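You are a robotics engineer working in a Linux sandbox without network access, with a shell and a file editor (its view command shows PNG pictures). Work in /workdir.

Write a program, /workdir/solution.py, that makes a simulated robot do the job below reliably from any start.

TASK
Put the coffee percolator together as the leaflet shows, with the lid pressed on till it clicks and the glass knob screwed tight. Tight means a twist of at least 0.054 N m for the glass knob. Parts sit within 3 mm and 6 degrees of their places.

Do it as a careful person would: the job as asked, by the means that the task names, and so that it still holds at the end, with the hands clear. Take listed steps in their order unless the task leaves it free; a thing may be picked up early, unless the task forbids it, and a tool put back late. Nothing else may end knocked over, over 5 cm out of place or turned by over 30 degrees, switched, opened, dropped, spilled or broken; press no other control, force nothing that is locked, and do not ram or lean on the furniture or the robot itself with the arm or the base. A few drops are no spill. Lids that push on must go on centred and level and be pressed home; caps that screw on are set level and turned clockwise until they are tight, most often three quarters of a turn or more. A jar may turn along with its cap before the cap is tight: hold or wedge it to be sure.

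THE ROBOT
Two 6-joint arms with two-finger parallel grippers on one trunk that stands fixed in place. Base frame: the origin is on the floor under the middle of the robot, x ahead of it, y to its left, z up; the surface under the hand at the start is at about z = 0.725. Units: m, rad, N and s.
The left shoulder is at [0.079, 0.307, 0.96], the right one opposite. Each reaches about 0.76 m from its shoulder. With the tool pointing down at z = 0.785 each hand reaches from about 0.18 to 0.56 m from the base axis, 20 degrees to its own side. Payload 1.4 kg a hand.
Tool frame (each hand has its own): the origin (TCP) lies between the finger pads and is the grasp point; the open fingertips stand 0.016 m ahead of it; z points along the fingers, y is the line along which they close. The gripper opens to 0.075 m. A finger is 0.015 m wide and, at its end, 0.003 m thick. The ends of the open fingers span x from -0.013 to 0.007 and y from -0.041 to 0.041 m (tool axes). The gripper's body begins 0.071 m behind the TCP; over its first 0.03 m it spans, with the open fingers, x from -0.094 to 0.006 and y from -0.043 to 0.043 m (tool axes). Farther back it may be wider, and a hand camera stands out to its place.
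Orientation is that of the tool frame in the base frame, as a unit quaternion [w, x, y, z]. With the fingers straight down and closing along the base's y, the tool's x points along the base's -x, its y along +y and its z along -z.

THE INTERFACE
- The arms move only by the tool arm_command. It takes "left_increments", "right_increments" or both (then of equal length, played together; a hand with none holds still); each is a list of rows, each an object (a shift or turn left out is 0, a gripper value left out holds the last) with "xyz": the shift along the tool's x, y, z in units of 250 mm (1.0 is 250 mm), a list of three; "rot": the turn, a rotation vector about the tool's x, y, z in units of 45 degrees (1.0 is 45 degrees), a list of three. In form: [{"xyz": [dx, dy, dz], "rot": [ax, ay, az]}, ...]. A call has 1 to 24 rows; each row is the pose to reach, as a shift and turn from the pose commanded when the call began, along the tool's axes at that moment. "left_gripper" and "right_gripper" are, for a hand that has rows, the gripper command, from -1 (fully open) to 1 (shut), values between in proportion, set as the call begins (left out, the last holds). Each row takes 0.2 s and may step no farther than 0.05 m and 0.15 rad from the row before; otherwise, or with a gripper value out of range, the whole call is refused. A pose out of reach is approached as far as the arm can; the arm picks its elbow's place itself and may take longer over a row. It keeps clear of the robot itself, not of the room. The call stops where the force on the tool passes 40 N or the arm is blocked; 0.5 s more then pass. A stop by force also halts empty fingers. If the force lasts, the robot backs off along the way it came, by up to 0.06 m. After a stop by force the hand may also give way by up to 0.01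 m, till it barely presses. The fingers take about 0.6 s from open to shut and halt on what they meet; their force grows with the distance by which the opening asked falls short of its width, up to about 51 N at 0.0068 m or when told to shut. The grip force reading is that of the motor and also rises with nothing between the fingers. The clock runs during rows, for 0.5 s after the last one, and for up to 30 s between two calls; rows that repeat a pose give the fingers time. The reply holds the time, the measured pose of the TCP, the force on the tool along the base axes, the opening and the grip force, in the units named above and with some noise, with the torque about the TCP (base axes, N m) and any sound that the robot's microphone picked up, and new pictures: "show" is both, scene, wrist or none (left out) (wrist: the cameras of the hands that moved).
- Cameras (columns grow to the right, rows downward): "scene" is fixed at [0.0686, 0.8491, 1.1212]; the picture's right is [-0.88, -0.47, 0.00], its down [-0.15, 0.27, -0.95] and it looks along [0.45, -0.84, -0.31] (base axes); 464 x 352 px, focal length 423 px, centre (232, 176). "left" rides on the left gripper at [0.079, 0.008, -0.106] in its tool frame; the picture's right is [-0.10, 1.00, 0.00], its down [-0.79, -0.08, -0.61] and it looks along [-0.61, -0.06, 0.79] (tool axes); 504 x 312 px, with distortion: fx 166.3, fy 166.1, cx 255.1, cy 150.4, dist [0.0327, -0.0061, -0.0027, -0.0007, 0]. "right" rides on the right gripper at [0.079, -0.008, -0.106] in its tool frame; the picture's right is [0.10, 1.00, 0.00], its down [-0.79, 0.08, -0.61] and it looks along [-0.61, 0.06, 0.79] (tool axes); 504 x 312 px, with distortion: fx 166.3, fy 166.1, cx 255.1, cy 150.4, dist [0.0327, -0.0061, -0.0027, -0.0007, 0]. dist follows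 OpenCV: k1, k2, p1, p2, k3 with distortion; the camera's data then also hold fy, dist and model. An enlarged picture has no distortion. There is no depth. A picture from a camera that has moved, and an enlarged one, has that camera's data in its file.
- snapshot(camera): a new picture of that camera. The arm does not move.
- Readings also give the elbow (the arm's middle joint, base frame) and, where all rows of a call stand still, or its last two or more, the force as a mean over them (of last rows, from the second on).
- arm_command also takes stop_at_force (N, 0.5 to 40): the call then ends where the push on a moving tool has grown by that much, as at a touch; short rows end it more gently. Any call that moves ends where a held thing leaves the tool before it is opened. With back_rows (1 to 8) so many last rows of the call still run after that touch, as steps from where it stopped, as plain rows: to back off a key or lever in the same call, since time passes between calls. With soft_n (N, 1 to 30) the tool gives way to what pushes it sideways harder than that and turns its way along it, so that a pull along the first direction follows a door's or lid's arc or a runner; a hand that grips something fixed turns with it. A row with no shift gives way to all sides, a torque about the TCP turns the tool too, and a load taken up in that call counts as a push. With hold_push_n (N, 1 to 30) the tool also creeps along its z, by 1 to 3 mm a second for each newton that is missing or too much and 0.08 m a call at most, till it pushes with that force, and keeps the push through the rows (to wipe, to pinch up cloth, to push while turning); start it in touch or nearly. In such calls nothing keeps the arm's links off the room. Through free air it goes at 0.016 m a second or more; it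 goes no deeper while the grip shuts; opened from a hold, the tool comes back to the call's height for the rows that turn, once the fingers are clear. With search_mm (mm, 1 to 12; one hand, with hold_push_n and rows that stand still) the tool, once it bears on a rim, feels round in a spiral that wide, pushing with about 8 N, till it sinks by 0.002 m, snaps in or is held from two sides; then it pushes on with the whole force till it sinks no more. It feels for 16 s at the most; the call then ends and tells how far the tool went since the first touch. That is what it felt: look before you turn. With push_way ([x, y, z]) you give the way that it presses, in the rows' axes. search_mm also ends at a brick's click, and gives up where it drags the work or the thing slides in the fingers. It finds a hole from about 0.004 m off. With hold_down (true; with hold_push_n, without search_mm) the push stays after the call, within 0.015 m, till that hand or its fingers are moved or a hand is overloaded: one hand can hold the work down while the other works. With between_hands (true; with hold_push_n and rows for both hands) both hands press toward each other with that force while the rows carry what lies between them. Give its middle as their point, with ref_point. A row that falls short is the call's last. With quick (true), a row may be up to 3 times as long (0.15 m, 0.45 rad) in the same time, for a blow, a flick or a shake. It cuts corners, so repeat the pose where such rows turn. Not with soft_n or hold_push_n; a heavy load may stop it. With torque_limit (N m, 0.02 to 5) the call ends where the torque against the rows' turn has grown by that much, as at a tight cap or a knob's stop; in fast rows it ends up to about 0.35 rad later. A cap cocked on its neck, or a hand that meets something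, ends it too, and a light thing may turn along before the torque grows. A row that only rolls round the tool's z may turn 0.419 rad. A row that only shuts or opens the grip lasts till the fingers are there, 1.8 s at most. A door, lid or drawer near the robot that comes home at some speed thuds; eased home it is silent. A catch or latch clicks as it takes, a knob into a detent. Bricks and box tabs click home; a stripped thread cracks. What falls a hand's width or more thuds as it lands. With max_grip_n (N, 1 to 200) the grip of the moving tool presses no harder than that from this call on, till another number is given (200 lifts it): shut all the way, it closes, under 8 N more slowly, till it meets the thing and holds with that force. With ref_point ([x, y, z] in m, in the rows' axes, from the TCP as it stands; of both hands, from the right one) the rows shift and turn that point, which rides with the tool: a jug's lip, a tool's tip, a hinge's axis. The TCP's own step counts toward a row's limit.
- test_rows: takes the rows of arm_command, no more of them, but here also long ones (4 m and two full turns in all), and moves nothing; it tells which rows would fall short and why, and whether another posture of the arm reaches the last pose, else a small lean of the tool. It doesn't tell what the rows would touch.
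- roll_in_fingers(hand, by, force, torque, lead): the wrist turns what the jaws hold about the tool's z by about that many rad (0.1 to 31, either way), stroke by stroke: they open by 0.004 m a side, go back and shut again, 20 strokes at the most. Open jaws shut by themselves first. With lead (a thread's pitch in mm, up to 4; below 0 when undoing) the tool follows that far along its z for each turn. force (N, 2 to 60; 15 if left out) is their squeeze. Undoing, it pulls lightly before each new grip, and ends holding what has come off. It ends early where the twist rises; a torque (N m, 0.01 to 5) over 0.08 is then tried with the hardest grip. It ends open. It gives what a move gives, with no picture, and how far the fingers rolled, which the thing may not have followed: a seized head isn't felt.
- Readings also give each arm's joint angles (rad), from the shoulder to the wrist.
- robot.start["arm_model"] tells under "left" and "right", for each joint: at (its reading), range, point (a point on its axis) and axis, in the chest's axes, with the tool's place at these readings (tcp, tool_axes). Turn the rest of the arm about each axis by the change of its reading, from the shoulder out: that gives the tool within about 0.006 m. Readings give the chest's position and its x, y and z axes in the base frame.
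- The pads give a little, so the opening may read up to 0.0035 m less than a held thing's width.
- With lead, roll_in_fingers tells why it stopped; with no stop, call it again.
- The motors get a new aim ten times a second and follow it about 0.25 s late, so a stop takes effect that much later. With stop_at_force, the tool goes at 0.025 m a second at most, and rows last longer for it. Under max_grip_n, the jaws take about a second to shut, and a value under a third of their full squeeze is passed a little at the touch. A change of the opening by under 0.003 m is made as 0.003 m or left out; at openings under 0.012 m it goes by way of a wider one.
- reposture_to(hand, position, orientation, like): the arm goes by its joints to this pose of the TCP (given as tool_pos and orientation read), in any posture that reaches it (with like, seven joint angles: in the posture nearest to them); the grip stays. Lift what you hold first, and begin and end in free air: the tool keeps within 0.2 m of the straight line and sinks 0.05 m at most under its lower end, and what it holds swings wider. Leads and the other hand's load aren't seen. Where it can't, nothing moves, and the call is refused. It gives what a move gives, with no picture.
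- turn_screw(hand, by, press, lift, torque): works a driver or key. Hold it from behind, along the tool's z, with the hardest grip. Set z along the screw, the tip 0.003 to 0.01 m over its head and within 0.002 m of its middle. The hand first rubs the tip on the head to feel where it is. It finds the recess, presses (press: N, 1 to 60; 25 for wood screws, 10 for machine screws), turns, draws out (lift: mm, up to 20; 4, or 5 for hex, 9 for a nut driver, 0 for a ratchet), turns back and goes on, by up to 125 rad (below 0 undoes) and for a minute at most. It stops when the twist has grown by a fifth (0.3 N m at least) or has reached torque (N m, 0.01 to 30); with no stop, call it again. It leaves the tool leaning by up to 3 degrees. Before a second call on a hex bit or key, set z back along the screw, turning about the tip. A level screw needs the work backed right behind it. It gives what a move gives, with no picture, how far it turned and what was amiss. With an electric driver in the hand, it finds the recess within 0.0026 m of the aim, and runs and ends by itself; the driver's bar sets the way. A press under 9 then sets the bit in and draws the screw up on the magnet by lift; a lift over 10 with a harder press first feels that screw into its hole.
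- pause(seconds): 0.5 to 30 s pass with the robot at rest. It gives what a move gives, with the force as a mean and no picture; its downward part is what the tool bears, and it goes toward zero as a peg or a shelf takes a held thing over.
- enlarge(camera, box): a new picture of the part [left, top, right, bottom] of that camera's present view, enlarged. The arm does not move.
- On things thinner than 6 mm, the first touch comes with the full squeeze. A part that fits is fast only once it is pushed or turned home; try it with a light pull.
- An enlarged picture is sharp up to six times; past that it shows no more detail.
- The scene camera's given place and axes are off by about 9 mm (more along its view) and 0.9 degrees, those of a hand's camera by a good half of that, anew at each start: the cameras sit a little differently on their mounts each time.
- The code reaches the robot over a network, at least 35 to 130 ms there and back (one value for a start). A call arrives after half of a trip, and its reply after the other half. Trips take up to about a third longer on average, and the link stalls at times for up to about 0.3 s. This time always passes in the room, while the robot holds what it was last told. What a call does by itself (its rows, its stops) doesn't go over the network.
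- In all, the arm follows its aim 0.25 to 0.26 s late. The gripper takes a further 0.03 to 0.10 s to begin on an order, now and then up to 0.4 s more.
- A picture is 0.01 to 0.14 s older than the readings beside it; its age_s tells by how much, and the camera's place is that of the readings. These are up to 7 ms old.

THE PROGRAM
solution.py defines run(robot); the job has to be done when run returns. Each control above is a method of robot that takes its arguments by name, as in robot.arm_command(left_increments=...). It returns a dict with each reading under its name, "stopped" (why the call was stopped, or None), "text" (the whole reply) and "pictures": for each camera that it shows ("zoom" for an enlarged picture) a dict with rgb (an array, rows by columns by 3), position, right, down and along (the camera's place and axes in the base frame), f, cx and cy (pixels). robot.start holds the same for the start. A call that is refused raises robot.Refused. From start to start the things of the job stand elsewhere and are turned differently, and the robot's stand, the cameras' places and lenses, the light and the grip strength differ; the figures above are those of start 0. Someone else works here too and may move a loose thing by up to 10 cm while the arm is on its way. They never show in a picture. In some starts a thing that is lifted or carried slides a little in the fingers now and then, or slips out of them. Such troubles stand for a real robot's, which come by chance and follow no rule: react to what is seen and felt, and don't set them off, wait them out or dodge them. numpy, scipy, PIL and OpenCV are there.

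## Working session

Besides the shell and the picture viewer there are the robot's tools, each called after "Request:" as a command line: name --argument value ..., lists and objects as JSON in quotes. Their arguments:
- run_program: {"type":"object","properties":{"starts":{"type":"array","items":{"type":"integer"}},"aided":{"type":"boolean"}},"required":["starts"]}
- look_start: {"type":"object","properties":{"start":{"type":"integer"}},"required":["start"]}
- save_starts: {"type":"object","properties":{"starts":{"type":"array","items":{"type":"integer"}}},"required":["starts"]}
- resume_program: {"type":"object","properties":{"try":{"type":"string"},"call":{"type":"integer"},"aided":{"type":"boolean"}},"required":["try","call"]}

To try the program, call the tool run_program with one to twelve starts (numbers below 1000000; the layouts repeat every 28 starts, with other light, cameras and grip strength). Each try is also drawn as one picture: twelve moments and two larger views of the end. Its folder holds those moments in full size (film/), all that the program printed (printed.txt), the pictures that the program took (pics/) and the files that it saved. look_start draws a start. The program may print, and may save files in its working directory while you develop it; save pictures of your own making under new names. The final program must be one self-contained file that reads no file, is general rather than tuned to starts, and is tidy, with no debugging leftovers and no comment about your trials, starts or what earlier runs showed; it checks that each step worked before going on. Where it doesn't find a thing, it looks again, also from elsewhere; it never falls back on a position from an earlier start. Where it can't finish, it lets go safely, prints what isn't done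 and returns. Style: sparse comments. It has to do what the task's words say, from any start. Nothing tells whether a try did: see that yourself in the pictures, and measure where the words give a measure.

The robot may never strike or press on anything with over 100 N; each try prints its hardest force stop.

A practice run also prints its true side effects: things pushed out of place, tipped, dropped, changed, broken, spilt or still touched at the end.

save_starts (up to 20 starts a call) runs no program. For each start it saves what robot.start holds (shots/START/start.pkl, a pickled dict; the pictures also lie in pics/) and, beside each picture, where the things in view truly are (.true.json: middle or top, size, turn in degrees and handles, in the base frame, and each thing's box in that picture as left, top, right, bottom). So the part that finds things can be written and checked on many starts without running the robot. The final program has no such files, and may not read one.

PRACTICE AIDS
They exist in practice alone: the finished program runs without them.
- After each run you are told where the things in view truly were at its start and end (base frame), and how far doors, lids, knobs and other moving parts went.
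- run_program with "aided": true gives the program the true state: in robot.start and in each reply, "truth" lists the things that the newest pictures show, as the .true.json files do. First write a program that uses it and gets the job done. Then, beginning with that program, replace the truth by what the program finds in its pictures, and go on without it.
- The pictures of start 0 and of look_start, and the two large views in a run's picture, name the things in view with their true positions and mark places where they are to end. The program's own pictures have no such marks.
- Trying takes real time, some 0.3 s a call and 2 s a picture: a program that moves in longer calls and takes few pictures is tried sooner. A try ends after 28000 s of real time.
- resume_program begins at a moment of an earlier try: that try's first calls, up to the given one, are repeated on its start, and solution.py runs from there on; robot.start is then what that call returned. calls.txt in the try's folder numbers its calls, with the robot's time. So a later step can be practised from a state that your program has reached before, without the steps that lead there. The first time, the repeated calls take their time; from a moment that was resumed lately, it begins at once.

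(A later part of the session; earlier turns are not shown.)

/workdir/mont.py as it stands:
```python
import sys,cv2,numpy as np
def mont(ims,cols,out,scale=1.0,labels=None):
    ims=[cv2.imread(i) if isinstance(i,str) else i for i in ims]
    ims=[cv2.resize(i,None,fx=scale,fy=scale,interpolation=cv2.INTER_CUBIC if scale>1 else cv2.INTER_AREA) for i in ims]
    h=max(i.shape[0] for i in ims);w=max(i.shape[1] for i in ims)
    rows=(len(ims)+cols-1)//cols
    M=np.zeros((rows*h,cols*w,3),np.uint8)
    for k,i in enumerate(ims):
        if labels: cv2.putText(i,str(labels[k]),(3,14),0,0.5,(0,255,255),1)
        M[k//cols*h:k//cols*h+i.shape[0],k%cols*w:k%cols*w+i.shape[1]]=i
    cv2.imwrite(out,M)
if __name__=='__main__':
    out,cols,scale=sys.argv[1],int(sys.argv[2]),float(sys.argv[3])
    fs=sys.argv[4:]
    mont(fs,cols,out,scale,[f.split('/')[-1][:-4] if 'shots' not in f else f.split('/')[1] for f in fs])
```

View /workdir/v/a.png

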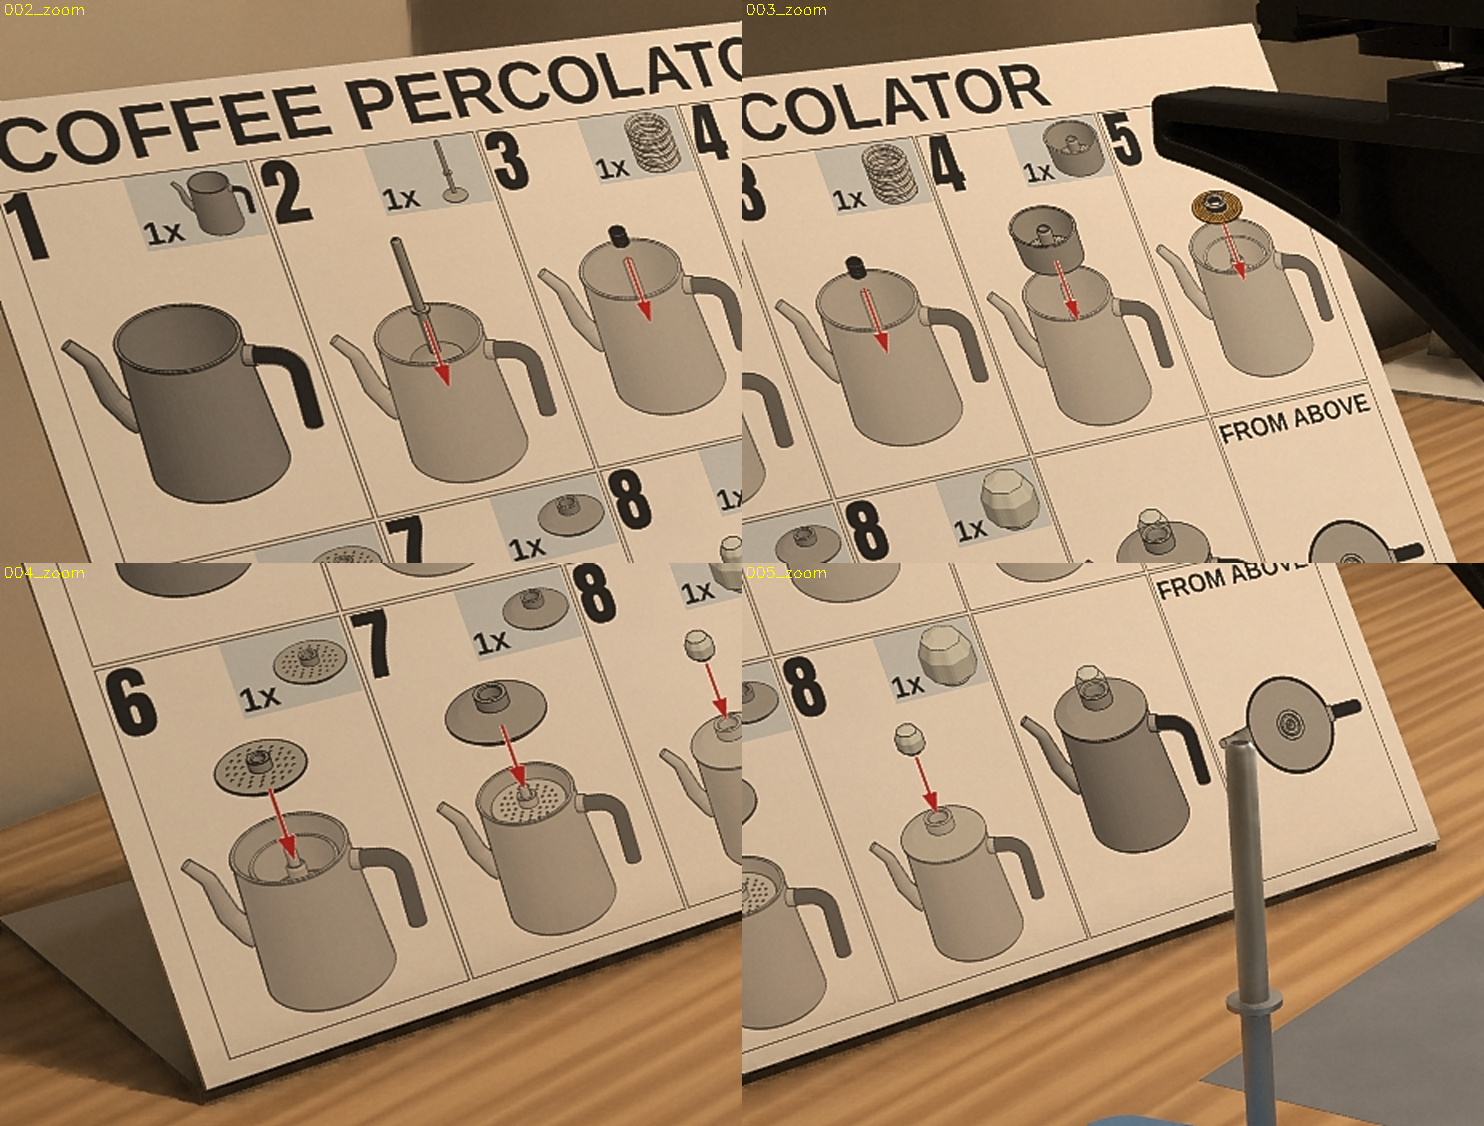

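View /workdir/v/b.png

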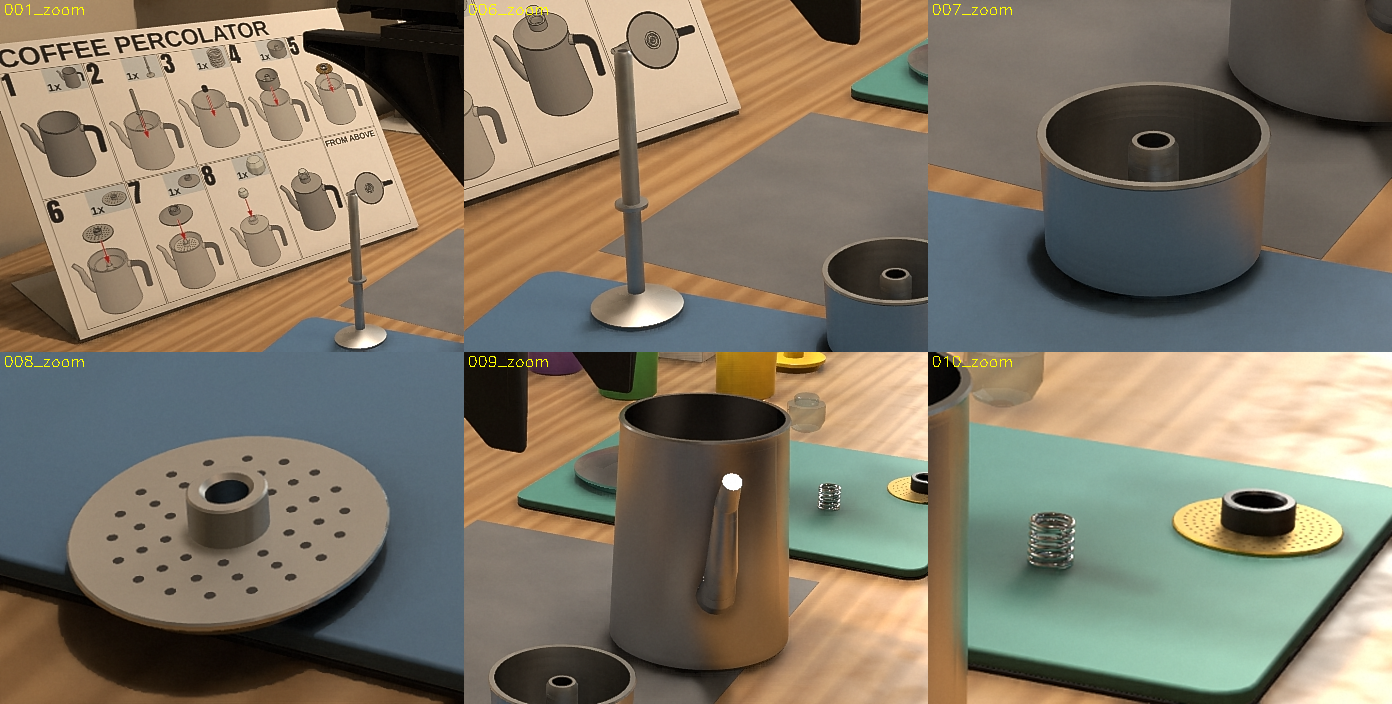

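```bash
cd /workdir; cat > tr.py <<'E'
import json,glob,pickle,sys
for s in range(14):
    T={}
    seen={}
    for c in ('scene','left','right'):
        for t in json.load(open(f'shots/{s}/pics/000_{c}.true.json'))['things']:
            T[t['name']]=t; seen.setdefault(t['name'],[]).append(c[0])
    st=pickle.load(open(f'shots/{s}/start.pkl','rb'))
    print('---',s,st['left_tool_pos'],st['right_tool_pos'],st['chest position'],st['pictures']['scene']['position'],st['pictures']['scene']['along'],st['pictures']['scene']['f'],st['pictures']['left']['f'])
    for n,t in T.items(): print('  ',n,t['centre'],t['size'],t['yaw'],t['tilt'],t['foot_top_z'],''.join(seen[n]))
E
python3 tr.py; python3 mont.py v/a.png 4 1 $(for i in 0 1 2 3 4 5 6 7 8 9 10 11 12 13; do echo shots/$i/pics/000_scene.png; done)
```

```text
--- 0 [0.2946, 0.4061, 0.9885] [0.2844, -0.1757, 1.0184] [0.0001, 0.0, 0.9601] [0.0686 0.8491 1.1212] [ 0.4488 -0.8386 -0.3088] 423.0 166.3
   percolator pot [0.386, 0.041, 0.792] [0.186, 0.105, 0.135] -59.0 0 [0.725, 0.86] slr
   pump stem [0.524, 0.245, 0.804] [0.048, 0.048, 0.142] -127.0 0 [0.733, 0.875] slr
   basket spring [0.374, -0.177, 0.741] [0.016, 0.016, 0.016] 126.0 0 [0.733, 0.749] slr
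   grounds basket [0.39, 0.214, 0.753] [0.073, 0.071, 0.04] -170.0 0 [0.733, 0.773] slr
   filter disc [0.32, -0.242, 0.738] [0.058, 0.055, 0.011] -110.0 0 [0.733, 0.744] slr
   spreader plate [0.443, 0.411, 0.742] [0.075, 0.075, 0.018] 158.0 0 [0.733, 0.751] slr
   percolator lid [0.518, -0.178, 0.749] [0.099, 0.099, 0.033] 102.0 0 [0.733, 0.766] slr
   glass knob [0.452, -0.366, 0.74] [0.032, 0.032, 0.031] -108.0 180 [0.725, 0.756] slr
   blue prep board [0.438, 0.32, 0.729] [0.22, 0.3, 0.008] -83.0 0 [0.725, 0.733] slr
   teal prep board [0.433, -0.205, 0.729] [0.22, 0.3, 0.008] -92.0 0 [0.725, 0.733] slr
   yellow beaker [0.535, -0.45, 0.769] [0.06, 0.058, 0.088] -90.0 0 [0.725, 0.813] slr
--- 1 [0.2827, 0.4251, 0.9902] [0.2917, -0.1614, 0.9921] [-0.0001, -0.0001, 0.9601] [ 0.004  -0.7841  1.0931] [ 0.5644  0.7864 -0.2511] 474.2 166.3
   percolator pot [0.523, 0.081, 0.792] [0.186, 0.105, 0.135] -74.0 0 [0.725, 0.86] slr
   pump stem [0.781, 0.306, 0.739] [0.048, 0.048, 0.142] -122.0 98 [0.701, 0.777] slr
   basket spring [0.525, -0.146, 0.741] [0.016, 0.016, 0.016] -34.0 0 [0.733, 0.749] slr
   grounds basket [0.411, 0.32, 0.753] [0.073, 0.071, 0.04] 70.0 0 [0.733, 0.773] slr
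   filter disc [0.382, -0.305, 0.738] [0.058, 0.055, 0.011] 90.0 0 [0.733, 0.744] slr
   spreader plate [0.549, 0.442, 0.741] [0.075, 0.075, 0.018] -41.0 14 [0.719, 0.762] slr
   percolator lid [0.643, -0.142, 0.747] [0.099, 0.099, 0.033] 9.0 7 [0.722, 0.771] slr
   glass knob [0.526, -0.208, 0.748] [0.032, 0.032, 0.031] -149.0 0 [0.733, 0.764] slr
   teal prep board [0.493, -0.242, 0.729] [0.22, 0.3, 0.008] -88.0 0 [0.725, 0.733] slr
   blue prep board [0.525, 0.326, 0.729] [0.22, 0.3, 0.008] -88.0 0 [0.725, 0.733] slr
--- 2 [0.3027, 0.1412, 0.9918] [0.2592, -0.0868, 0.9919] [-0.0002, 0.0, 0.9601] [0.1517 0.9874 1.1656] [ 0.314  -0.872  -0.3756] 396.1 166.3
   percolator pot [0.541, 0.194, 0.792] [0.186, 0.105, 0.135] -77.0 0 [0.725, 0.86] slr
   pump stem [0.507, 0.42, 0.804] [0.048, 0.048, 0.142] 99.0 0 [0.733, 0.875] slr
   basket spring [0.294, 0.012, 0.733] [0.016, 0.016, 0.016] 47.0 0 [0.725, 0.741] slr
   grounds basket [0.263, 0.347, 0.753] [0.073, 0.071, 0.04] -177.0 0 [0.733, 0.773] slr
   filter disc [0.453, -0.15, 0.738] [0.058, 0.055, 0.011] -55.0 0 [0.733, 0.744] slr
   spreader plate [0.346, 0.504, 0.742] [0.075, 0.075, 0.018] 106.0 0 [0.733, 0.751] slr
   percolator lid [0.43, 0.002, 0.749] [0.099, 0.099, 0.033] 88.0 0 [0.733, 0.766] slr
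   glass knob [0.312, -0.134, 0.748] [0.032, 0.032, 0.031] 151.0 0 [0.733, 0.764] slr
   teal prep board [0.444, -0.083, 0.729] [0.22, 0.3, 0.008] -70.0 0 [0.725, 0.733] slr
   blue prep board [0.396, 0.431, 0.729] [0.22, 0.3, 0.008] -87.0 0 [0.725, 0.733] slr
   yellow beaker [0.535, -0.35, 0.769] [0.06, 0.058, 0.088] -90.0 0 [0.725, 0.813] slr
--- 3 [0.2951, 0.4046, 0.9889] [0.3183, -0.2342, 0.9917] [-0.0001, 0.0001, 0.96] [-0.5024 -1.706   1.8079] [ 0.401   0.7991 -0.4479] 483.6 166.3
   percolator pot [0.325, 0.09, 0.792] [0.186, 0.105, 0.135] 173.0 0 [0.725, 0.86] slr
   pump stem [0.484, 0.31, 0.804] [0.048, 0.048, 0.142] -48.0 0 [0.733, 0.875] slr
   basket spring [0.228, -0.253, 0.741] [0.016, 0.016, 0.016] -34.0 0 [0.733, 0.749] slr
   grounds basket [0.244, 0.314, 0.753] [0.073, 0.071, 0.04] 23.0 0 [0.733, 0.773] slr
   filter disc [0.35, -0.276, 0.737] [0.058, 0.055, 0.011] -172.0 14 [0.725, 0.75] slr
   spreader plate [0.37, 0.469, 0.74] [0.075, 0.075, 0.018] 142.0 13 [0.72, 0.761] slr
   percolator lid [0.446, -0.101, 0.749] [0.099, 0.099, 0.033] -117.0 0 [0.733, 0.766] slr
   glass knob [0.267, -0.006, 0.74] [0.032, 0.032, 0.031] -30.0 180 [0.725, 0.756] slr
   blue prep board [0.361, 0.347, 0.729] [0.22, 0.3, 0.008] -82.0 0 [0.725, 0.733] slr
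   teal prep board [0.347, -0.16, 0.729] [0.22, 0.3, 0.008] -85.0 0 [0.725, 0.733] slr
   yellow beaker [0.485, -0.4, 0.769] [0.06, 0.058, 0.088] -90.0 0 [0.725, 0.813] slr
   green beaker [0.58, -0.355, 0.769] [0.06, 0.058, 0.088] -90.0 0 [0.725, 0.813] slr
   yellow beaker lid [0.475, -0.505, 0.735] [0.06, 0.06, 0.021] -90.0 0 [0.725, 0.746] slr
--- 4 [0.2933, 0.1593, 0.992] [0.3098, -0.1241, 0.9925] [0.0001, 0.0, 0.96] [0.119  1.0163 1.0736] [ 0.434  -0.8728 -0.2233] 413.0 166.3
   percolator pot [0.571, 0.226, 0.792] [0.186, 0.105, 0.135] -148.0 0 [0.725, 0.86] slr
   pump stem [0.775, 0.482, 0.739] [0.048, 0.048, 0.142] -48.0 98 [0.701, 0.777] slr
   basket spring [0.489, -0.116, 0.741] [0.016, 0.016, 0.016] 143.0 0 [0.733, 0.749] slr
   grounds basket [0.373, 0.398, 0.752] [0.073, 0.071, 0.04] -39.0 13 [0.721, 0.782] slr
   filter disc [0.406, -0.162, 0.738] [0.058, 0.055, 0.011] -174.0 0 [0.733, 0.744] slr
   spreader plate [0.594, 0.556, 0.742] [0.075, 0.075, 0.018] -5.0 0 [0.733, 0.751] slr
   percolator lid [0.405, -0.041, 0.749] [0.099, 0.099, 0.033] -101.0 0 [0.733, 0.766] slr
   glass knob [0.588, -0.144, 0.748] [0.032, 0.032, 0.031] 99.0 0 [0.733, 0.764] slr
   teal prep board [0.507, -0.1, 0.729] [0.22, 0.3, 0.008] -90.0 0 [0.725, 0.733] slr
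   yellow beaker [0.635, -0.3, 0.769] [0.06, 0.058, 0.088] -90.0 0 [0.725, 0.813] slr
--- 5 [0.2764, 0.1882, 1.0195] [0.2766, -0.4365, 0.9885] [0.0001, 0.0001, 0.9599] [0.1572 0.9235 1.2142] [ 0.3276 -0.8401 -0.4323] 398.0 166.3
   percolator pot [0.437, 0.166, 0.792] [0.186, 0.105, 0.135] -78.0 0 [0.725, 0.86] slr
   pump stem [0.565, 0.361, 0.804] [0.048, 0.048, 0.142] -49.0 0 [0.733, 0.875] slr
   basket spring [0.355, -0.017, 0.741] [0.016, 0.016, 0.016] 16.0 0 [0.733, 0.749] slr
   grounds basket [0.42, 0.369, 0.753] [0.073, 0.071, 0.04] -23.0 0 [0.733, 0.773] slr
   filter disc [0.457, -0.041, 0.738] [0.058, 0.055, 0.011] -54.0 0 [0.733, 0.744] slr
   spreader plate [0.477, 0.485, 0.742] [0.075, 0.075, 0.018] 143.0 0 [0.733, 0.751] slr
   percolator lid [0.602, -0.01, 0.749] [0.099, 0.099, 0.033] 110.0 0 [0.733, 0.766] slr
   glass knob [0.568, -0.161, 0.748] [0.032, 0.032, 0.031] -126.0 0 [0.733, 0.764] slr
   yellow beaker [0.585, -0.35, 0.769] [0.06, 0.058, 0.088] -90.0 0 [0.725, 0.813] slr
   yellow beaker lid [0.575, -0.455, 0.735] [0.06, 0.06, 0.021] -90.0 0 [0.725, 0.746] slr
   green beaker lid [0.575, -0.55, 0.735] [0.06, 0.06, 0.021] -90.0 0 [0.725, 0.746] slr
   purple beaker lid [0.575, -0.645, 0.735] [0.06, 0.06, 0.021] -90.0 0 [0.725, 0.746] slr
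--- 6 [0.3008, 0.3962, 0.9908] [0.2738, -0.1911, 1.0283] [-0.0001, -0.0, 0.96] [ 0.3688 -0.8983  1.0877] [ 0.02    0.9678 -0.2509] 392.2 166.3
   percolator pot [0.419, 0.033, 0.792] [0.186, 0.105, 0.135] 149.0 0 [0.725, 0.86] slr
   pump stem [0.501, 0.208, 0.804] [0.048, 0.048, 0.142] 98.0 0 [0.733, 0.875] slr
   basket spring [0.334, -0.112, 0.732] [0.016, 0.016, 0.016] 91.0 90 [0.722, 0.743] slr
   grounds basket [0.311, 0.292, 0.753] [0.073, 0.071, 0.04] 26.0 0 [0.733, 0.773] slr
   filter disc [0.546, -0.321, 0.738] [0.058, 0.055, 0.011] 176.0 0 [0.733, 0.744] slr
   spreader plate [0.604, 0.242, 0.742] [0.075, 0.075, 0.018] 98.0 0 [0.733, 0.751] slr
   percolator lid [0.351, -0.282, 0.749] [0.099, 0.099, 0.033] 21.0 10 [0.724, 0.774] slr
   glass knob [0.639, -0.191, 0.748] [0.032, 0.032, 0.031] -12.0 0 [0.733, 0.764] slr
   blue prep board [0.453, 0.307, 0.729] [0.22, 0.3, 0.008] -87.0 0 [0.725, 0.733] slr
   teal prep board [0.493, -0.212, 0.729] [0.22, 0.3, 0.008] -93.0 0 [0.725, 0.733] slr
--- 7 [0.2896, 0.4181, 0.9908] [0.2833, -0.1768, 1.0211] [-0.0, -0.0, 0.9601] [0.0215 0.2666 1.7827] [ 0.3853 -0.31   -0.8692] 465.6 166.3
   percolator pot [0.478, 0.042, 0.792] [0.186, 0.105, 0.135] -135.0 0 [0.725, 0.86] slr
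   pump stem [0.575, 0.22, 0.804] [0.048, 0.048, 0.142] -170.0 0 [0.733, 0.875] slr
   basket spring [0.362, -0.106, 0.741] [0.016, 0.016, 0.016] 74.0 0 [0.733, 0.749] slr
   grounds basket [0.411, 0.227, 0.753] [0.073, 0.071, 0.04] 42.0 0 [0.733, 0.773] slr
   filter disc [0.283, -0.216, 0.738] [0.058, 0.055, 0.011] 106.0 15 [0.724, 0.752] slr
   spreader plate [0.517, 0.405, 0.742] [0.075, 0.075, 0.018] 3.0 0 [0.733, 0.751] slr
   percolator lid [0.58, -0.214, 0.749] [0.099, 0.099, 0.033] 174.0 0 [0.733, 0.766] slr
   glass knob [0.353, -0.219, 0.748] [0.032, 0.032, 0.031] -92.0 0 [0.733, 0.764] slr
   blue prep board [0.436, 0.307, 0.729] [0.22, 0.3, 0.008] -86.0 0 [0.725, 0.733] slr
   teal prep board [0.436, -0.206, 0.729] [0.22, 0.3, 0.008] -85.0 0 [0.725, 0.733] slr
   yellow beaker [0.535, -0.45, 0.769] [0.06, 0.058, 0.088] -90.0 0 [0.725, 0.813] slr
--- 8 [0.3107, 0.1196, 0.9921] [0.3015, -0.143, 0.9921] [-0.0001, -0.0001, 0.9599] [ 0.0664 -1.0717  1.1951] [ 0.3391  0.8989 -0.2775] 483.6 166.3
   percolator pot [0.458, 0.106, 0.792] [0.186, 0.105, 0.135] 31.0 0 [0.725, 0.86] slr
   pump stem [0.598, 0.285, 0.804] [0.048, 0.048, 0.142] -140.0 0 [0.733, 0.875] slr
   basket spring [0.593, -0.266, 0.741] [0.016, 0.016, 0.016] -13.0 0 [0.733, 0.749] slr
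   grounds basket [0.343, 0.261, 0.751] [0.073, 0.071, 0.04] 180.0 11 [0.724, 0.778] slr
   filter disc [0.384, -0.113, 0.738] [0.058, 0.055, 0.011] -160.0 0 [0.733, 0.744] slr
   spreader plate [0.463, 0.472, 0.742] [0.075, 0.075, 0.018] 109.0 0 [0.733, 0.751] slr
   percolator lid [0.62, -0.18, 0.749] [0.099, 0.099, 0.033] 0.0 0 [0.733, 0.766] slr
   glass knob [0.336, -0.211, 0.748] [0.032, 0.032, 0.031] -76.0 0 [0.733, 0.764] slr
   teal prep board [0.477, -0.17, 0.729] [0.22, 0.3, 0.008] -86.0 0 [0.725, 0.733] slr
   blue prep board [0.494, 0.37, 0.729] [0.22, 0.3, 0.008] -83.0 0 [0.725, 0.733] slr
   yellow beaker [0.585, -0.4, 0.769] [0.06, 0.058, 0.088] -90.0 0 [0.725, 0.813] slr
--- 9 [0.3101, 0.1221, 0.9921] [0.2999, -0.1471, 0.9918] [0.0001, -0.0001, 0.9598] [ 0.2575 -0.7462  1.1687] [ 0.1713  0.9183 -0.3569] 425.8 166.3
   percolator pot [0.519, 0.12, 0.792] [0.186, 0.105, 0.135] 74.0 0 [0.725, 0.86] slr
   pump stem [0.429, 0.321, 0.804] [0.048, 0.048, 0.142] -116.0 0 [0.733, 0.875] slr
   basket spring [0.363, -0.086, 0.741] [0.016, 0.016, 0.016] -128.0 0 [0.733, 0.749] slr
   grounds basket [0.43, 0.445, 0.753] [0.073, 0.071, 0.04] -175.0 0 [0.733, 0.773] slr
   filter disc [0.536, -0.252, 0.736] [0.058, 0.055, 0.011] -4.0 12 [0.724, 0.749] slr
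   spreader plate [0.55, 0.402, 0.742] [0.075, 0.075, 0.018] -63.0 0 [0.733, 0.751] slr
   percolator lid [0.538, -0.135, 0.749] [0.099, 0.099, 0.033] -105.0 0 [0.733, 0.766] slr
   glass knob [0.299, -0.161, 0.748] [0.032, 0.032, 0.031] 85.0 0 [0.733, 0.764] slr
   teal prep board [0.412, -0.148, 0.729] [0.22, 0.3, 0.008] -82.0 0 [0.725, 0.733] slr
   blue prep board [0.462, 0.354, 0.729] [0.22, 0.3, 0.008] -91.0 0 [0.725, 0.733] slr
   yellow beaker [0.535, -0.4, 0.769] [0.06, 0.058, 0.088] -90.0 0 [0.725, 0.813] slr
--- 10 [0.3144, 0.1128, 0.992] [0.2912, -0.1638, 0.9917] [0.0001, 0.0, 0.96] [-0.089   0.7825  1.1885] [ 0.5981 -0.7222 -0.3474] 418.6 166.3
   percolator pot [0.502, 0.157, 0.792] [0.186, 0.105, 0.135] 123.0 0 [0.725, 0.86] slr
   pump stem [0.358, 0.453, 0.804] [0.048, 0.048, 0.142] 138.0 0 [0.733, 0.875] slr
   basket spring [0.409, -0.163, 0.741] [0.016, 0.016, 0.016] 36.0 0 [0.733, 0.749] slr
   grounds basket [0.337, 0.318, 0.753] [0.073, 0.071, 0.04] 52.0 0 [0.733, 0.773] slr
   filter disc [0.494, -0.186, 0.738] [0.058, 0.055, 0.011] 77.0 0 [0.733, 0.744] slr
   spreader plate [0.499, 0.406, 0.742] [0.075, 0.075, 0.018] 0.0 0 [0.733, 0.751] slr
   percolator lid [0.407, -0.058, 0.749] [0.099, 0.099, 0.033] 129.0 0 [0.733, 0.766] slr
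   glass knob [0.586, -0.168, 0.748] [0.032, 0.032, 0.031] -158.0 0 [0.733, 0.764] slr
   teal prep board [0.45, -0.107, 0.729] [0.22, 0.3, 0.008] -91.0 0 [0.725, 0.733] slr
   yellow beaker [0.535, -0.35, 0.769] [0.06, 0.058, 0.088] -90.0 0 [0.725, 0.813] slr
   blue prep board [0.457, 0.424, 0.729] [0.22, 0.3, 0.008] -90.0 0 [0.725, 0.733] slr
   green beaker [0.63, -0.305, 0.769] [0.06, 0.058, 0.088] -90.0 0 [0.725, 0.813] slr
--- 11 [0.2725, 0.4441, 0.9909] [0.2481, -0.4762, 0.9915] [-0.0, 0.0, 0.9599] [0.2043 0.1184 1.8725] [ 0.2282 -0.1702 -0.9586] 398.4 166.3
   percolator pot [0.515, 0.112, 0.792] [0.186, 0.105, 0.135] 113.0 0 [0.725, 0.86] slr
   pump stem [0.661, 0.299, 0.804] [0.048, 0.048, 0.142] 56.0 0 [0.733, 0.875] slr
   basket spring [0.637, -0.049, 0.732] [0.016, 0.016, 0.016] -179.0 90 [0.722, 0.743] slr
   grounds basket [0.524, 0.456, 0.753] [0.073, 0.071, 0.04] 105.0 0 [0.733, 0.773] slr
   filter disc [0.558, -0.25, 0.738] [0.058, 0.055, 0.011] -143.0 0 [0.733, 0.744] slr
   spreader plate [0.658, 0.418, 0.742] [0.075, 0.075, 0.018] -59.0 0 [0.733, 0.751] slr
   percolator lid [0.529, -0.13, 0.749] [0.099, 0.099, 0.033] 49.0 0 [0.733, 0.766] slr
   glass knob [0.373, -0.248, 0.748] [0.032, 0.032, 0.031] -90.0 0 [0.733, 0.764] slr
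   blue prep board [0.555, 0.367, 0.729] [0.22, 0.3, 0.008] -93.0 0 [0.725, 0.733] slr
--- 12 [0.267, 0.449, 1.0218] [0.2858, -0.1727, 0.992] [0.0, 0.0, 0.9601] [-0.03   -0.5921  1.1541] [ 0.5342  0.7783 -0.3301] 446.2 166.3
   percolator pot [0.427, 0.129, 0.792] [0.186, 0.105, 0.135] 166.0 0 [0.725, 0.86] slr
   pump stem [0.725, 0.359, 0.739] [0.048, 0.048, 0.142] 99.0 98 [0.701, 0.777] slr
   basket spring [0.625, -0.126, 0.741] [0.016, 0.016, 0.016] 77.0 0 [0.733, 0.749] slr
   grounds basket [0.46, 0.268, 0.753] [0.073, 0.071, 0.04] -60.0 0 [0.733, 0.773] slr
   filter disc [0.347, -0.03, 0.73] [0.058, 0.055, 0.011] -138.0 0 [0.725, 0.736] slr
   spreader plate [0.537, 0.445, 0.742] [0.075, 0.075, 0.018] -159.0 0 [0.733, 0.751] slr
   percolator lid [0.433, -0.228, 0.749] [0.099, 0.099, 0.033] 97.0 0 [0.733, 0.766] slr
   glass knob [0.529, -0.142, 0.748] [0.032, 0.032, 0.031] 101.0 0 [0.733, 0.764] slr
   teal prep board [0.522, -0.159, 0.729] [0.22, 0.3, 0.008] -86.0 0 [0.725, 0.733] slr
   blue prep board [0.478, 0.37, 0.729] [0.22, 0.3, 0.008] -85.0 0 [0.725, 0.733] slr
   yellow beaker [0.585, -0.4, 0.769] [0.06, 0.058, 0.088] -90.0 0 [0.725, 0.813] slr
--- 13 [0.2925, 0.1617, 0.9919] [0.2728, -0.4423, 0.9918] [-0.0, -0.0001, 0.9599] [-0.2407  1.1692  1.4194] [ 0.4864 -0.7471 -0.453 ] 483.6 166.3
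   percolator pot [0.456, 0.217, 0.792] [0.186, 0.105, 0.135] 140.0 0 [0.725, 0.86] slr
   pump stem [0.379, 0.368, 0.804] [0.048, 0.048, 0.142] 102.0 0 [0.733, 0.875] slr
   basket spring [0.413, -0.083, 0.741] [0.016, 0.016, 0.016] 105.0 0 [0.733, 0.749] slr
   grounds basket [0.314, 0.477, 0.751] [0.073, 0.071, 0.04] 166.0 12 [0.723, 0.78] slr
   filter disc [0.433, -0.168, 0.738] [0.058, 0.055, 0.011] -163.0 0 [0.733, 0.744] slr
   spreader plate [0.427, 0.593, 0.74] [0.075, 0.075, 0.018] 163.0 13 [0.721, 0.76] slr
   percolator lid [0.515, 0.017, 0.749] [0.099, 0.099, 0.033] -165.0 0 [0.733, 0.766] slr
   glass knob [0.531, -0.153, 0.748] [0.032, 0.032, 0.031] 51.0 0 [0.733, 0.764] slr
   yellow beaker lid [0.575, -0.405, 0.735] [0.06, 0.06, 0.021] -90.0 0 [0.725, 0.746] slr
   green beaker lid [0.575, -0.5, 0.735] [0.06, 0.06, 0.021] -90.0 0 [0.725, 0.746] slr
   teal prep board [0.509, -0.055, 0.729] [0.22, 0.3, 0.008] -77.0 0 [0.725, 0.733] slr
   yellow beaker [0.585, -0.3, 0.769] [0.06, 0.058, 0.088] -90.0 0 [0.725, 0.813] slr
   purple beaker lid [0.575, -0.595, 0.735] [0.06, 0.06, 0.021] -90.0 0 [0.725, 0.746] slr
   blue prep board [0.475, 0.475, 0.729] [0.22, 0.3, 0.008] -90.0 0 [0.725, 0.733] slr
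```

View /workdir/v/a.png

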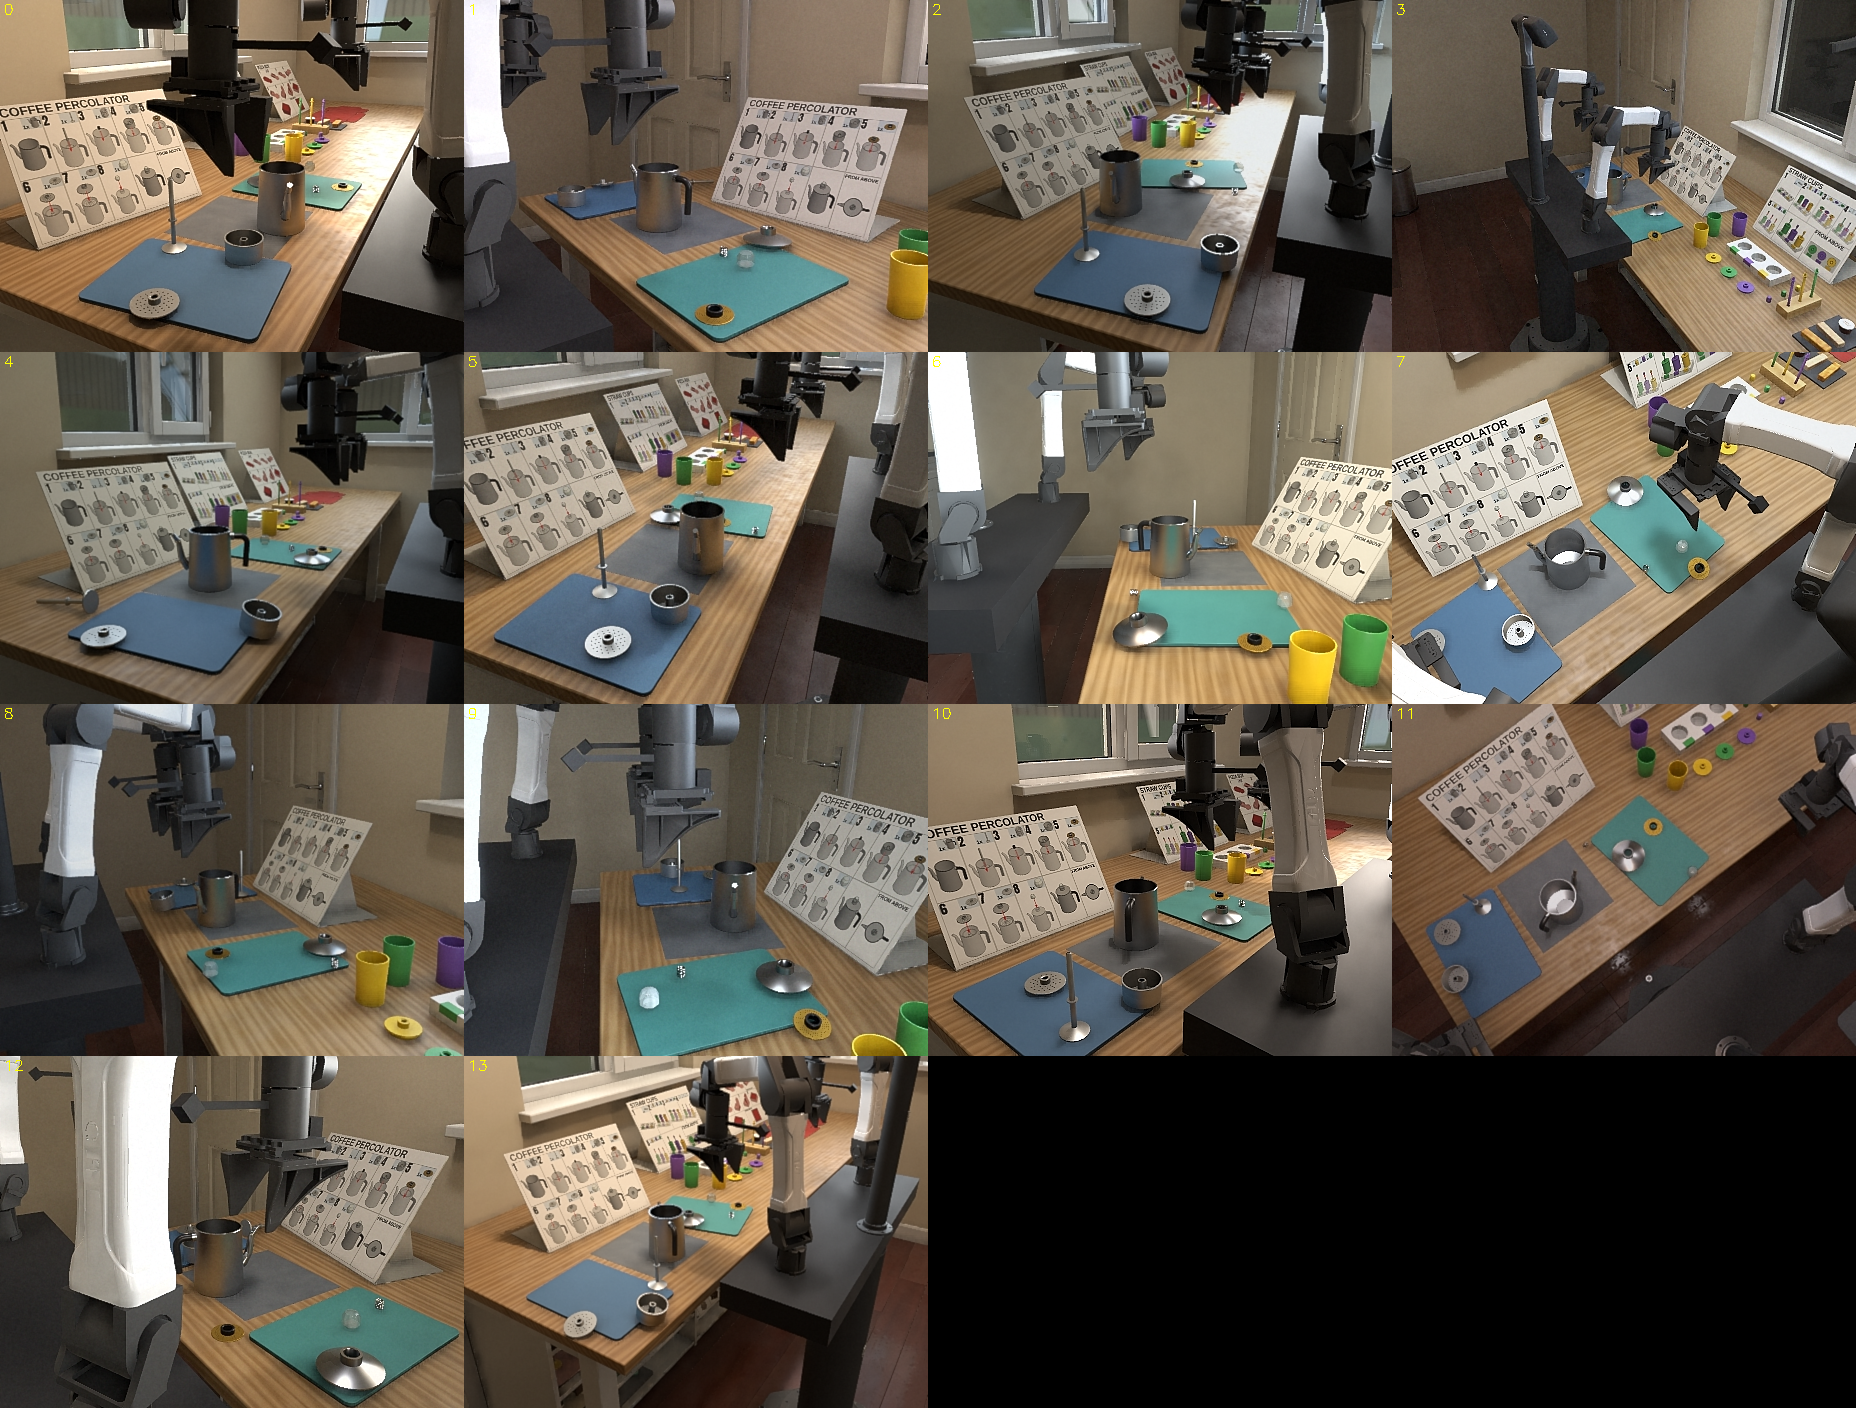

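```bash
cd /workdir; python3 -c "
import cv2,scipy,numpy,PIL;print(cv2.__version__,scipy.__version__,numpy.__version__,PIL.__version__, hasattr(cv2,'SIFT_create'),hasattr(cv2,'ml'),hasattr(cv2,'ximgproc'))
import pkgutil;print([m.name for m in pkgutil.iter_modules() if 'site-packages' in str(m.module_finder)])"; which gcc g++ cc
python3 - <<'E'
import pickle
for s in (0,1,2):
    st=pickle.load(open(f'/workdir/shots/{s}/start.pkl','rb'))
    for c in ('left','right'):
        p=st['pictures'][c]; print({k:v for k,v in p.items() if k!='rgb'})
    print(st['arm_model']['left'])
E
cat > x_lib.py <<'E'
import numpy as np, time, pickle, os
from scipy.spatial.transform import Rotation as Rot
DOWN=np.diag([-1.,1,-1])
def qR(q): return Rot.from_quat([q[1],q[2],q[3],q[0]]).as_matrix()
def rv(v): return Rot.from_rotvec(v).as_matrix()
def lg(R): return Rot.from_matrix(R).as_rotvec()
BASE={'left':np.array([.06,.3]),'right':np.array([.06,-.3])}
def ori(h,p,pitch=0,roll=0):
    d=np.array(p[:2])-BASE[h]; a=np.arctan2(d[1],d[0])
    return rv([0,0,a])@rv([0,-np.radians(pitch),0])@DOWN@rv([0,0,np.radians(roll)])
class X:
    def __init__(s,robot):
        s.r=robot; s.last=robot.start; s.log=[('start',{},robot.start)]
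        s.cmd={h:s.pose(h) for h in ('left','right')}
    def pose(s,h): return np.array(s.last[h+'_tool_pos']),qR(s.last[h+'_orientation'])
    def call(s,n,**k):
        t=time.time(); r=getattr(s.r,n)(**k); r['real']=time.time()-t; r['cmd']=dict(s.cmd)
        s.log.append((n,k,r))
        if 'left_tool_pos' in r: s.last=r
        return r
    def path(s,h,poses,**k):
        p0,R0=s.cmd[h]
        rows=[{'xyz':list(R0.T@(p-p0)/.25),'rot':list(lg(R0.T@R)/(np.pi/4))} for p,R in poses]
        s.cmd[h]=poses[-1]
        if 'grip' in k: k[h+'_gripper']=k.pop('grip')
        return s.call('arm_command',**{h+'_increments':rows},**k)
    def go(s,h,p,R=None,step=.03,hold=1,**k):
        p0,R0=s.cmd[h]; p=np.array(p,float); R=R0 if R is None else R
        w=lg(R0.T@R); n=int(max(1,np.ceil(np.linalg.norm(p-p0)/step),np.ceil(np.linalg.norm(w)/.12)))
        ps=[(p0+(p-p0)*i/n,R0@rv(w*i/n)) for i in range(1,n+1)]+[(p,R)]*hold
        while len(ps)>24:
            s.path(h,ps[:20]); ps=ps[20:]
        return s.path(h,ps,**k)
    def err(s,h):
        p,R=s.pose(h); pc,Rc=s.cmd[h]
        return np.round((p-pc)*1000,1),np.round(np.degrees(lg(R@Rc.T)),2)
    def save(s): pickle.dump(s.log,open('log.pkl','wb'))
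E
cat > solution.py <<'E'
import sys,os; sys.path.insert(0,'/workdir')
from x_lib import *
def run(robot):
    print(os.getcwd())
    x=X(robot)
    for h,sg in (('left',1),('right',-1)):
        for p,pit,roll in (((.35,.3,.95),0,0),((.45,.3,.95),0,0),((.45,.3,.95),20,0),((.45,.15,.95),20,0),((.45,.15,.95),-15,0),((.55,.3,.95),35,0),((.4,.3,.95),0,60),((.4,.3,.95),0,-60),((.35,.3,.95),0,0),((.3,.4,1.0),0,0)):
            p=np.array(p)*[1,sg,1]
            r=x.go(h,p,ori(h,p,pit,roll),show='wrist')
            print(h,p,pit,roll,*x.err(h),r[h+'_ft_force'],r[h+'_moment'],r[h+'_joint angles'],r['stopped'],round(r['real'],1),r['time_s'])
    print(r['text'])
    x.save()
E
```

```text
4.12.0 1.16.1 2.3.5 12.3.0 True True False
['OpenGL', 'PIL', 'absl', 'etils', 'fsspec', 'glfw', 'importlib_resources', 'mujoco', 'numpy', 'scipy', 'typing_extensions', 'zipp']
{'position': array([0.2157, 0.414 , 1.0947]), 'right': array([0.0948, 0.9955, 0.006 ]), 'down': array([ 0.7881, -0.0787,  0.6106]), 'along': array([ 0.6083, -0.0532, -0.7919]), 'f': 166.3, 'cx': 255.1, 'cy': 150.4, 'fy': 166.1, 'dist': array([ 0.0327, -0.0061, -0.0027, -0.0007,  0.    ]), 'model': 'radial', 'age_s': 0.04}
{'position': array([ 0.2052, -0.1837,  1.1252]), 'right': array([-0.0999,  0.995 ,  0.0035]), 'down': array([0.7857, 0.0766, 0.6138]), 'along': array([ 0.6105,  0.0641, -0.7895]), 'f': 166.3, 'cx': 255.1, 'cy': 150.4, 'fy': 166.1, 'dist': array([ 0.0327, -0.0061, -0.0027, -0.0007,  0.    ]), 'model': 'radial', 'age_s': 0.02}
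{'at': [-0.36076, 0.09826, 0.0, 1.68983, 1.3528, 1.57778, -0.35779], 'range': [[-2.58309, 3.01942], [-1.53589, 2.05949], [0.0, 0.0], [0.03491, 3.05433], [-1.53589, 1.53589], [0.03491, 3.10669], [-2.05949, 2.05949]], 'point': [[0.06, 0.3, -0.0409], [0.0787, 0.307, 0.0], [0.0787, 0.307, 0.0], [0.103, 0.3162, 0.2627], [0.3389, 0.4052, 0.2685], [0.3759, 0.4192, 0.1945], [0.3389, 0.4055, 0.1592]], 'axis': [[0.0, 0.0, -1.0], [-0.353, 0.9356, 0.0], [0.0, 0.0, 0.0], [-0.353, 0.9356, 0.0], [-0.353, 0.9356, 0.0], [0.9356, 0.353, 0.0006], [0.0019, -0.0067, 1.0]], 'slides': [False, False, False, False, False, False, False], 'tcp': [0.2946, 0.4062, 0.0283], 'tool_axes': [[-1.0, -0.003, 0.0019], [-0.003, 1.0, 0.0067], [-0.0019, 0.0067, -1.0]]}
{'position': array([0.2026, 0.4325, 1.0972]), 'right': array([0.096 , 0.9954, 0.0056]), 'down': array([ 0.7898, -0.0796,  0.6083]), 'along': array([ 0.6058, -0.054 , -0.7937]), 'f': 166.3, 'cx': 255.1, 'cy': 150.4, 'fy': 166.1, 'dist': array([ 0.0327, -0.0061, -0.0027, -0.0007,  0.    ]), 'model': 'radial', 'age_s': 0.033}
{'position': array([ 0.212 , -0.1689,  1.0991]), 'right': array([-1.013e-01,  9.949e-01, -3.000e-04]), 'down': array([0.7891, 0.0804, 0.6089]), 'along': array([ 0.6058,  0.0614, -0.7932]), 'f': 166.3, 'cx': 255.1, 'cy': 150.4, 'fy': 166.1, 'dist': array([ 0.0327, -0.0061, -0.0027, -0.0007,  0.    ]), 'model': 'radial', 'age_s': 0.043}
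{'at': [-0.43424, 0.08727, 0.0, 1.69471, 1.36153, 1.57865, -0.43302], 'range': [[-2.58309, 3.01942], [-1.53589, 2.05949], [0.0, 0.0], [0.03491, 3.05433], [-1.53589, 1.53589], [0.03491, 3.10669], [-2.05949, 2.05949]], 'point': [[0.06, 0.3, -0.0409], [0.0782, 0.3084, 0.0], [0.0782, 0.3084, 0.0], [0.099, 0.3181, 0.263], [0.3278, 0.4242, 0.2703], [0.3634, 0.4407, 0.1962], [0.3274, 0.4243, 0.161]], 'axis': [[0.0, 0.0, -1.0], [-0.4208, 0.9072, 0.0], [0.0, 0.0, 0.0], [-0.4208, 0.9072, 0.0], [-0.4208, 0.9072, 0.0], [0.9072, 0.4208, -0.002], [0.0051, -0.0063, 1.0]], 'slides': [False, False, False, False, False, False, False], 'tcp': [0.2828, 0.4251, 0.0302], 'tool_axes': [[-1.0, -0.0013, 0.0051], [-0.0013, 1.0, 0.0063], [-0.0051, 0.0063, -1.0]]}
{'position': array([0.2235, 0.15  , 1.0984]), 'right': array([0.1007, 0.995 , 0.0056]), 'down': array([ 0.7888, -0.0833,  0.609 ]), 'along': array([ 0.6064, -0.0569, -0.7931]), 'f': 166.3, 'cx': 255.1, 'cy': 150.4, 'fy': 166.1, 'dist': array([ 0.0327, -0.0061, -0.0027, -0.0007,  0.    ]), 'model': 'radial', 'age_s': 0.023}
{'position': array([ 0.1799, -0.0947,  1.0984]), 'right': array([-0.0997,  0.995 ,  0.0053]), 'down': array([0.7862, 0.0756, 0.6134]), 'along': array([ 0.6099,  0.0653, -0.7898]), 'f': 166.3, 'cx': 255.1, 'cy': 150.4, 'fy': 166.1, 'dist': array([ 0.0327, -0.0061, -0.0027, -0.0007,  0.    ]), 'model': 'radial', 'age_s': 0.037}
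{'at': [0.50807, 0.21799, 0.0, 1.53641, 1.39277, 1.57499, 0.50527], 'range': [[-2.58309, 3.01942], [-1.53589, 2.05949], [0.0, 0.0], [0.03491, 3.05433], [-1.53589, 1.53589], [0.03491, 3.10669], [-2.05949, 2.05949]], 'point': [[0.06, 0.3, -0.0409], [0.0775, 0.2902, 0.0], [0.0775, 0.2902, 0.0], [0.1273, 0.2625, 0.2578], [0.3474, 0.14, 0.272], [0.3815, 0.121, 0.1978], [0.3469, 0.1404, 0.1627]], 'axis': [[0.0, 0.0, -1.0], [0.4864, 0.8737, 0.0], [0.0, 0.0, 0.0], [0.4864, 0.8737, 0.0], [0.4864, 0.8737, 0.0], [0.8737, -0.4864, -0.0055], [0.0027, -0.0063, 1.0]], 'slides': [False, False, False, False, False, False, False], 'tcp': [0.3026, 0.1414, 0.0319], 'tool_axes': [[-1.0, 0.0027, 0.0028], [0.0027, 1.0, 0.0063], [-0.0027, 0.0063, -1.0]]}which: no gcc in (/usr/local/sbin:/usr/local/bin:/usr/sbin:/usr/bin:/sbin:/bin)
which: no g++ in (/usr/local/sbin:/usr/local/bin:/usr/sbin:/usr/bin:/sbin:/bin)
which: no cc in (/usr/local/sbin:/usr/local/bin:/usr/sbin:/usr/bin:/sbin:/bin)
```

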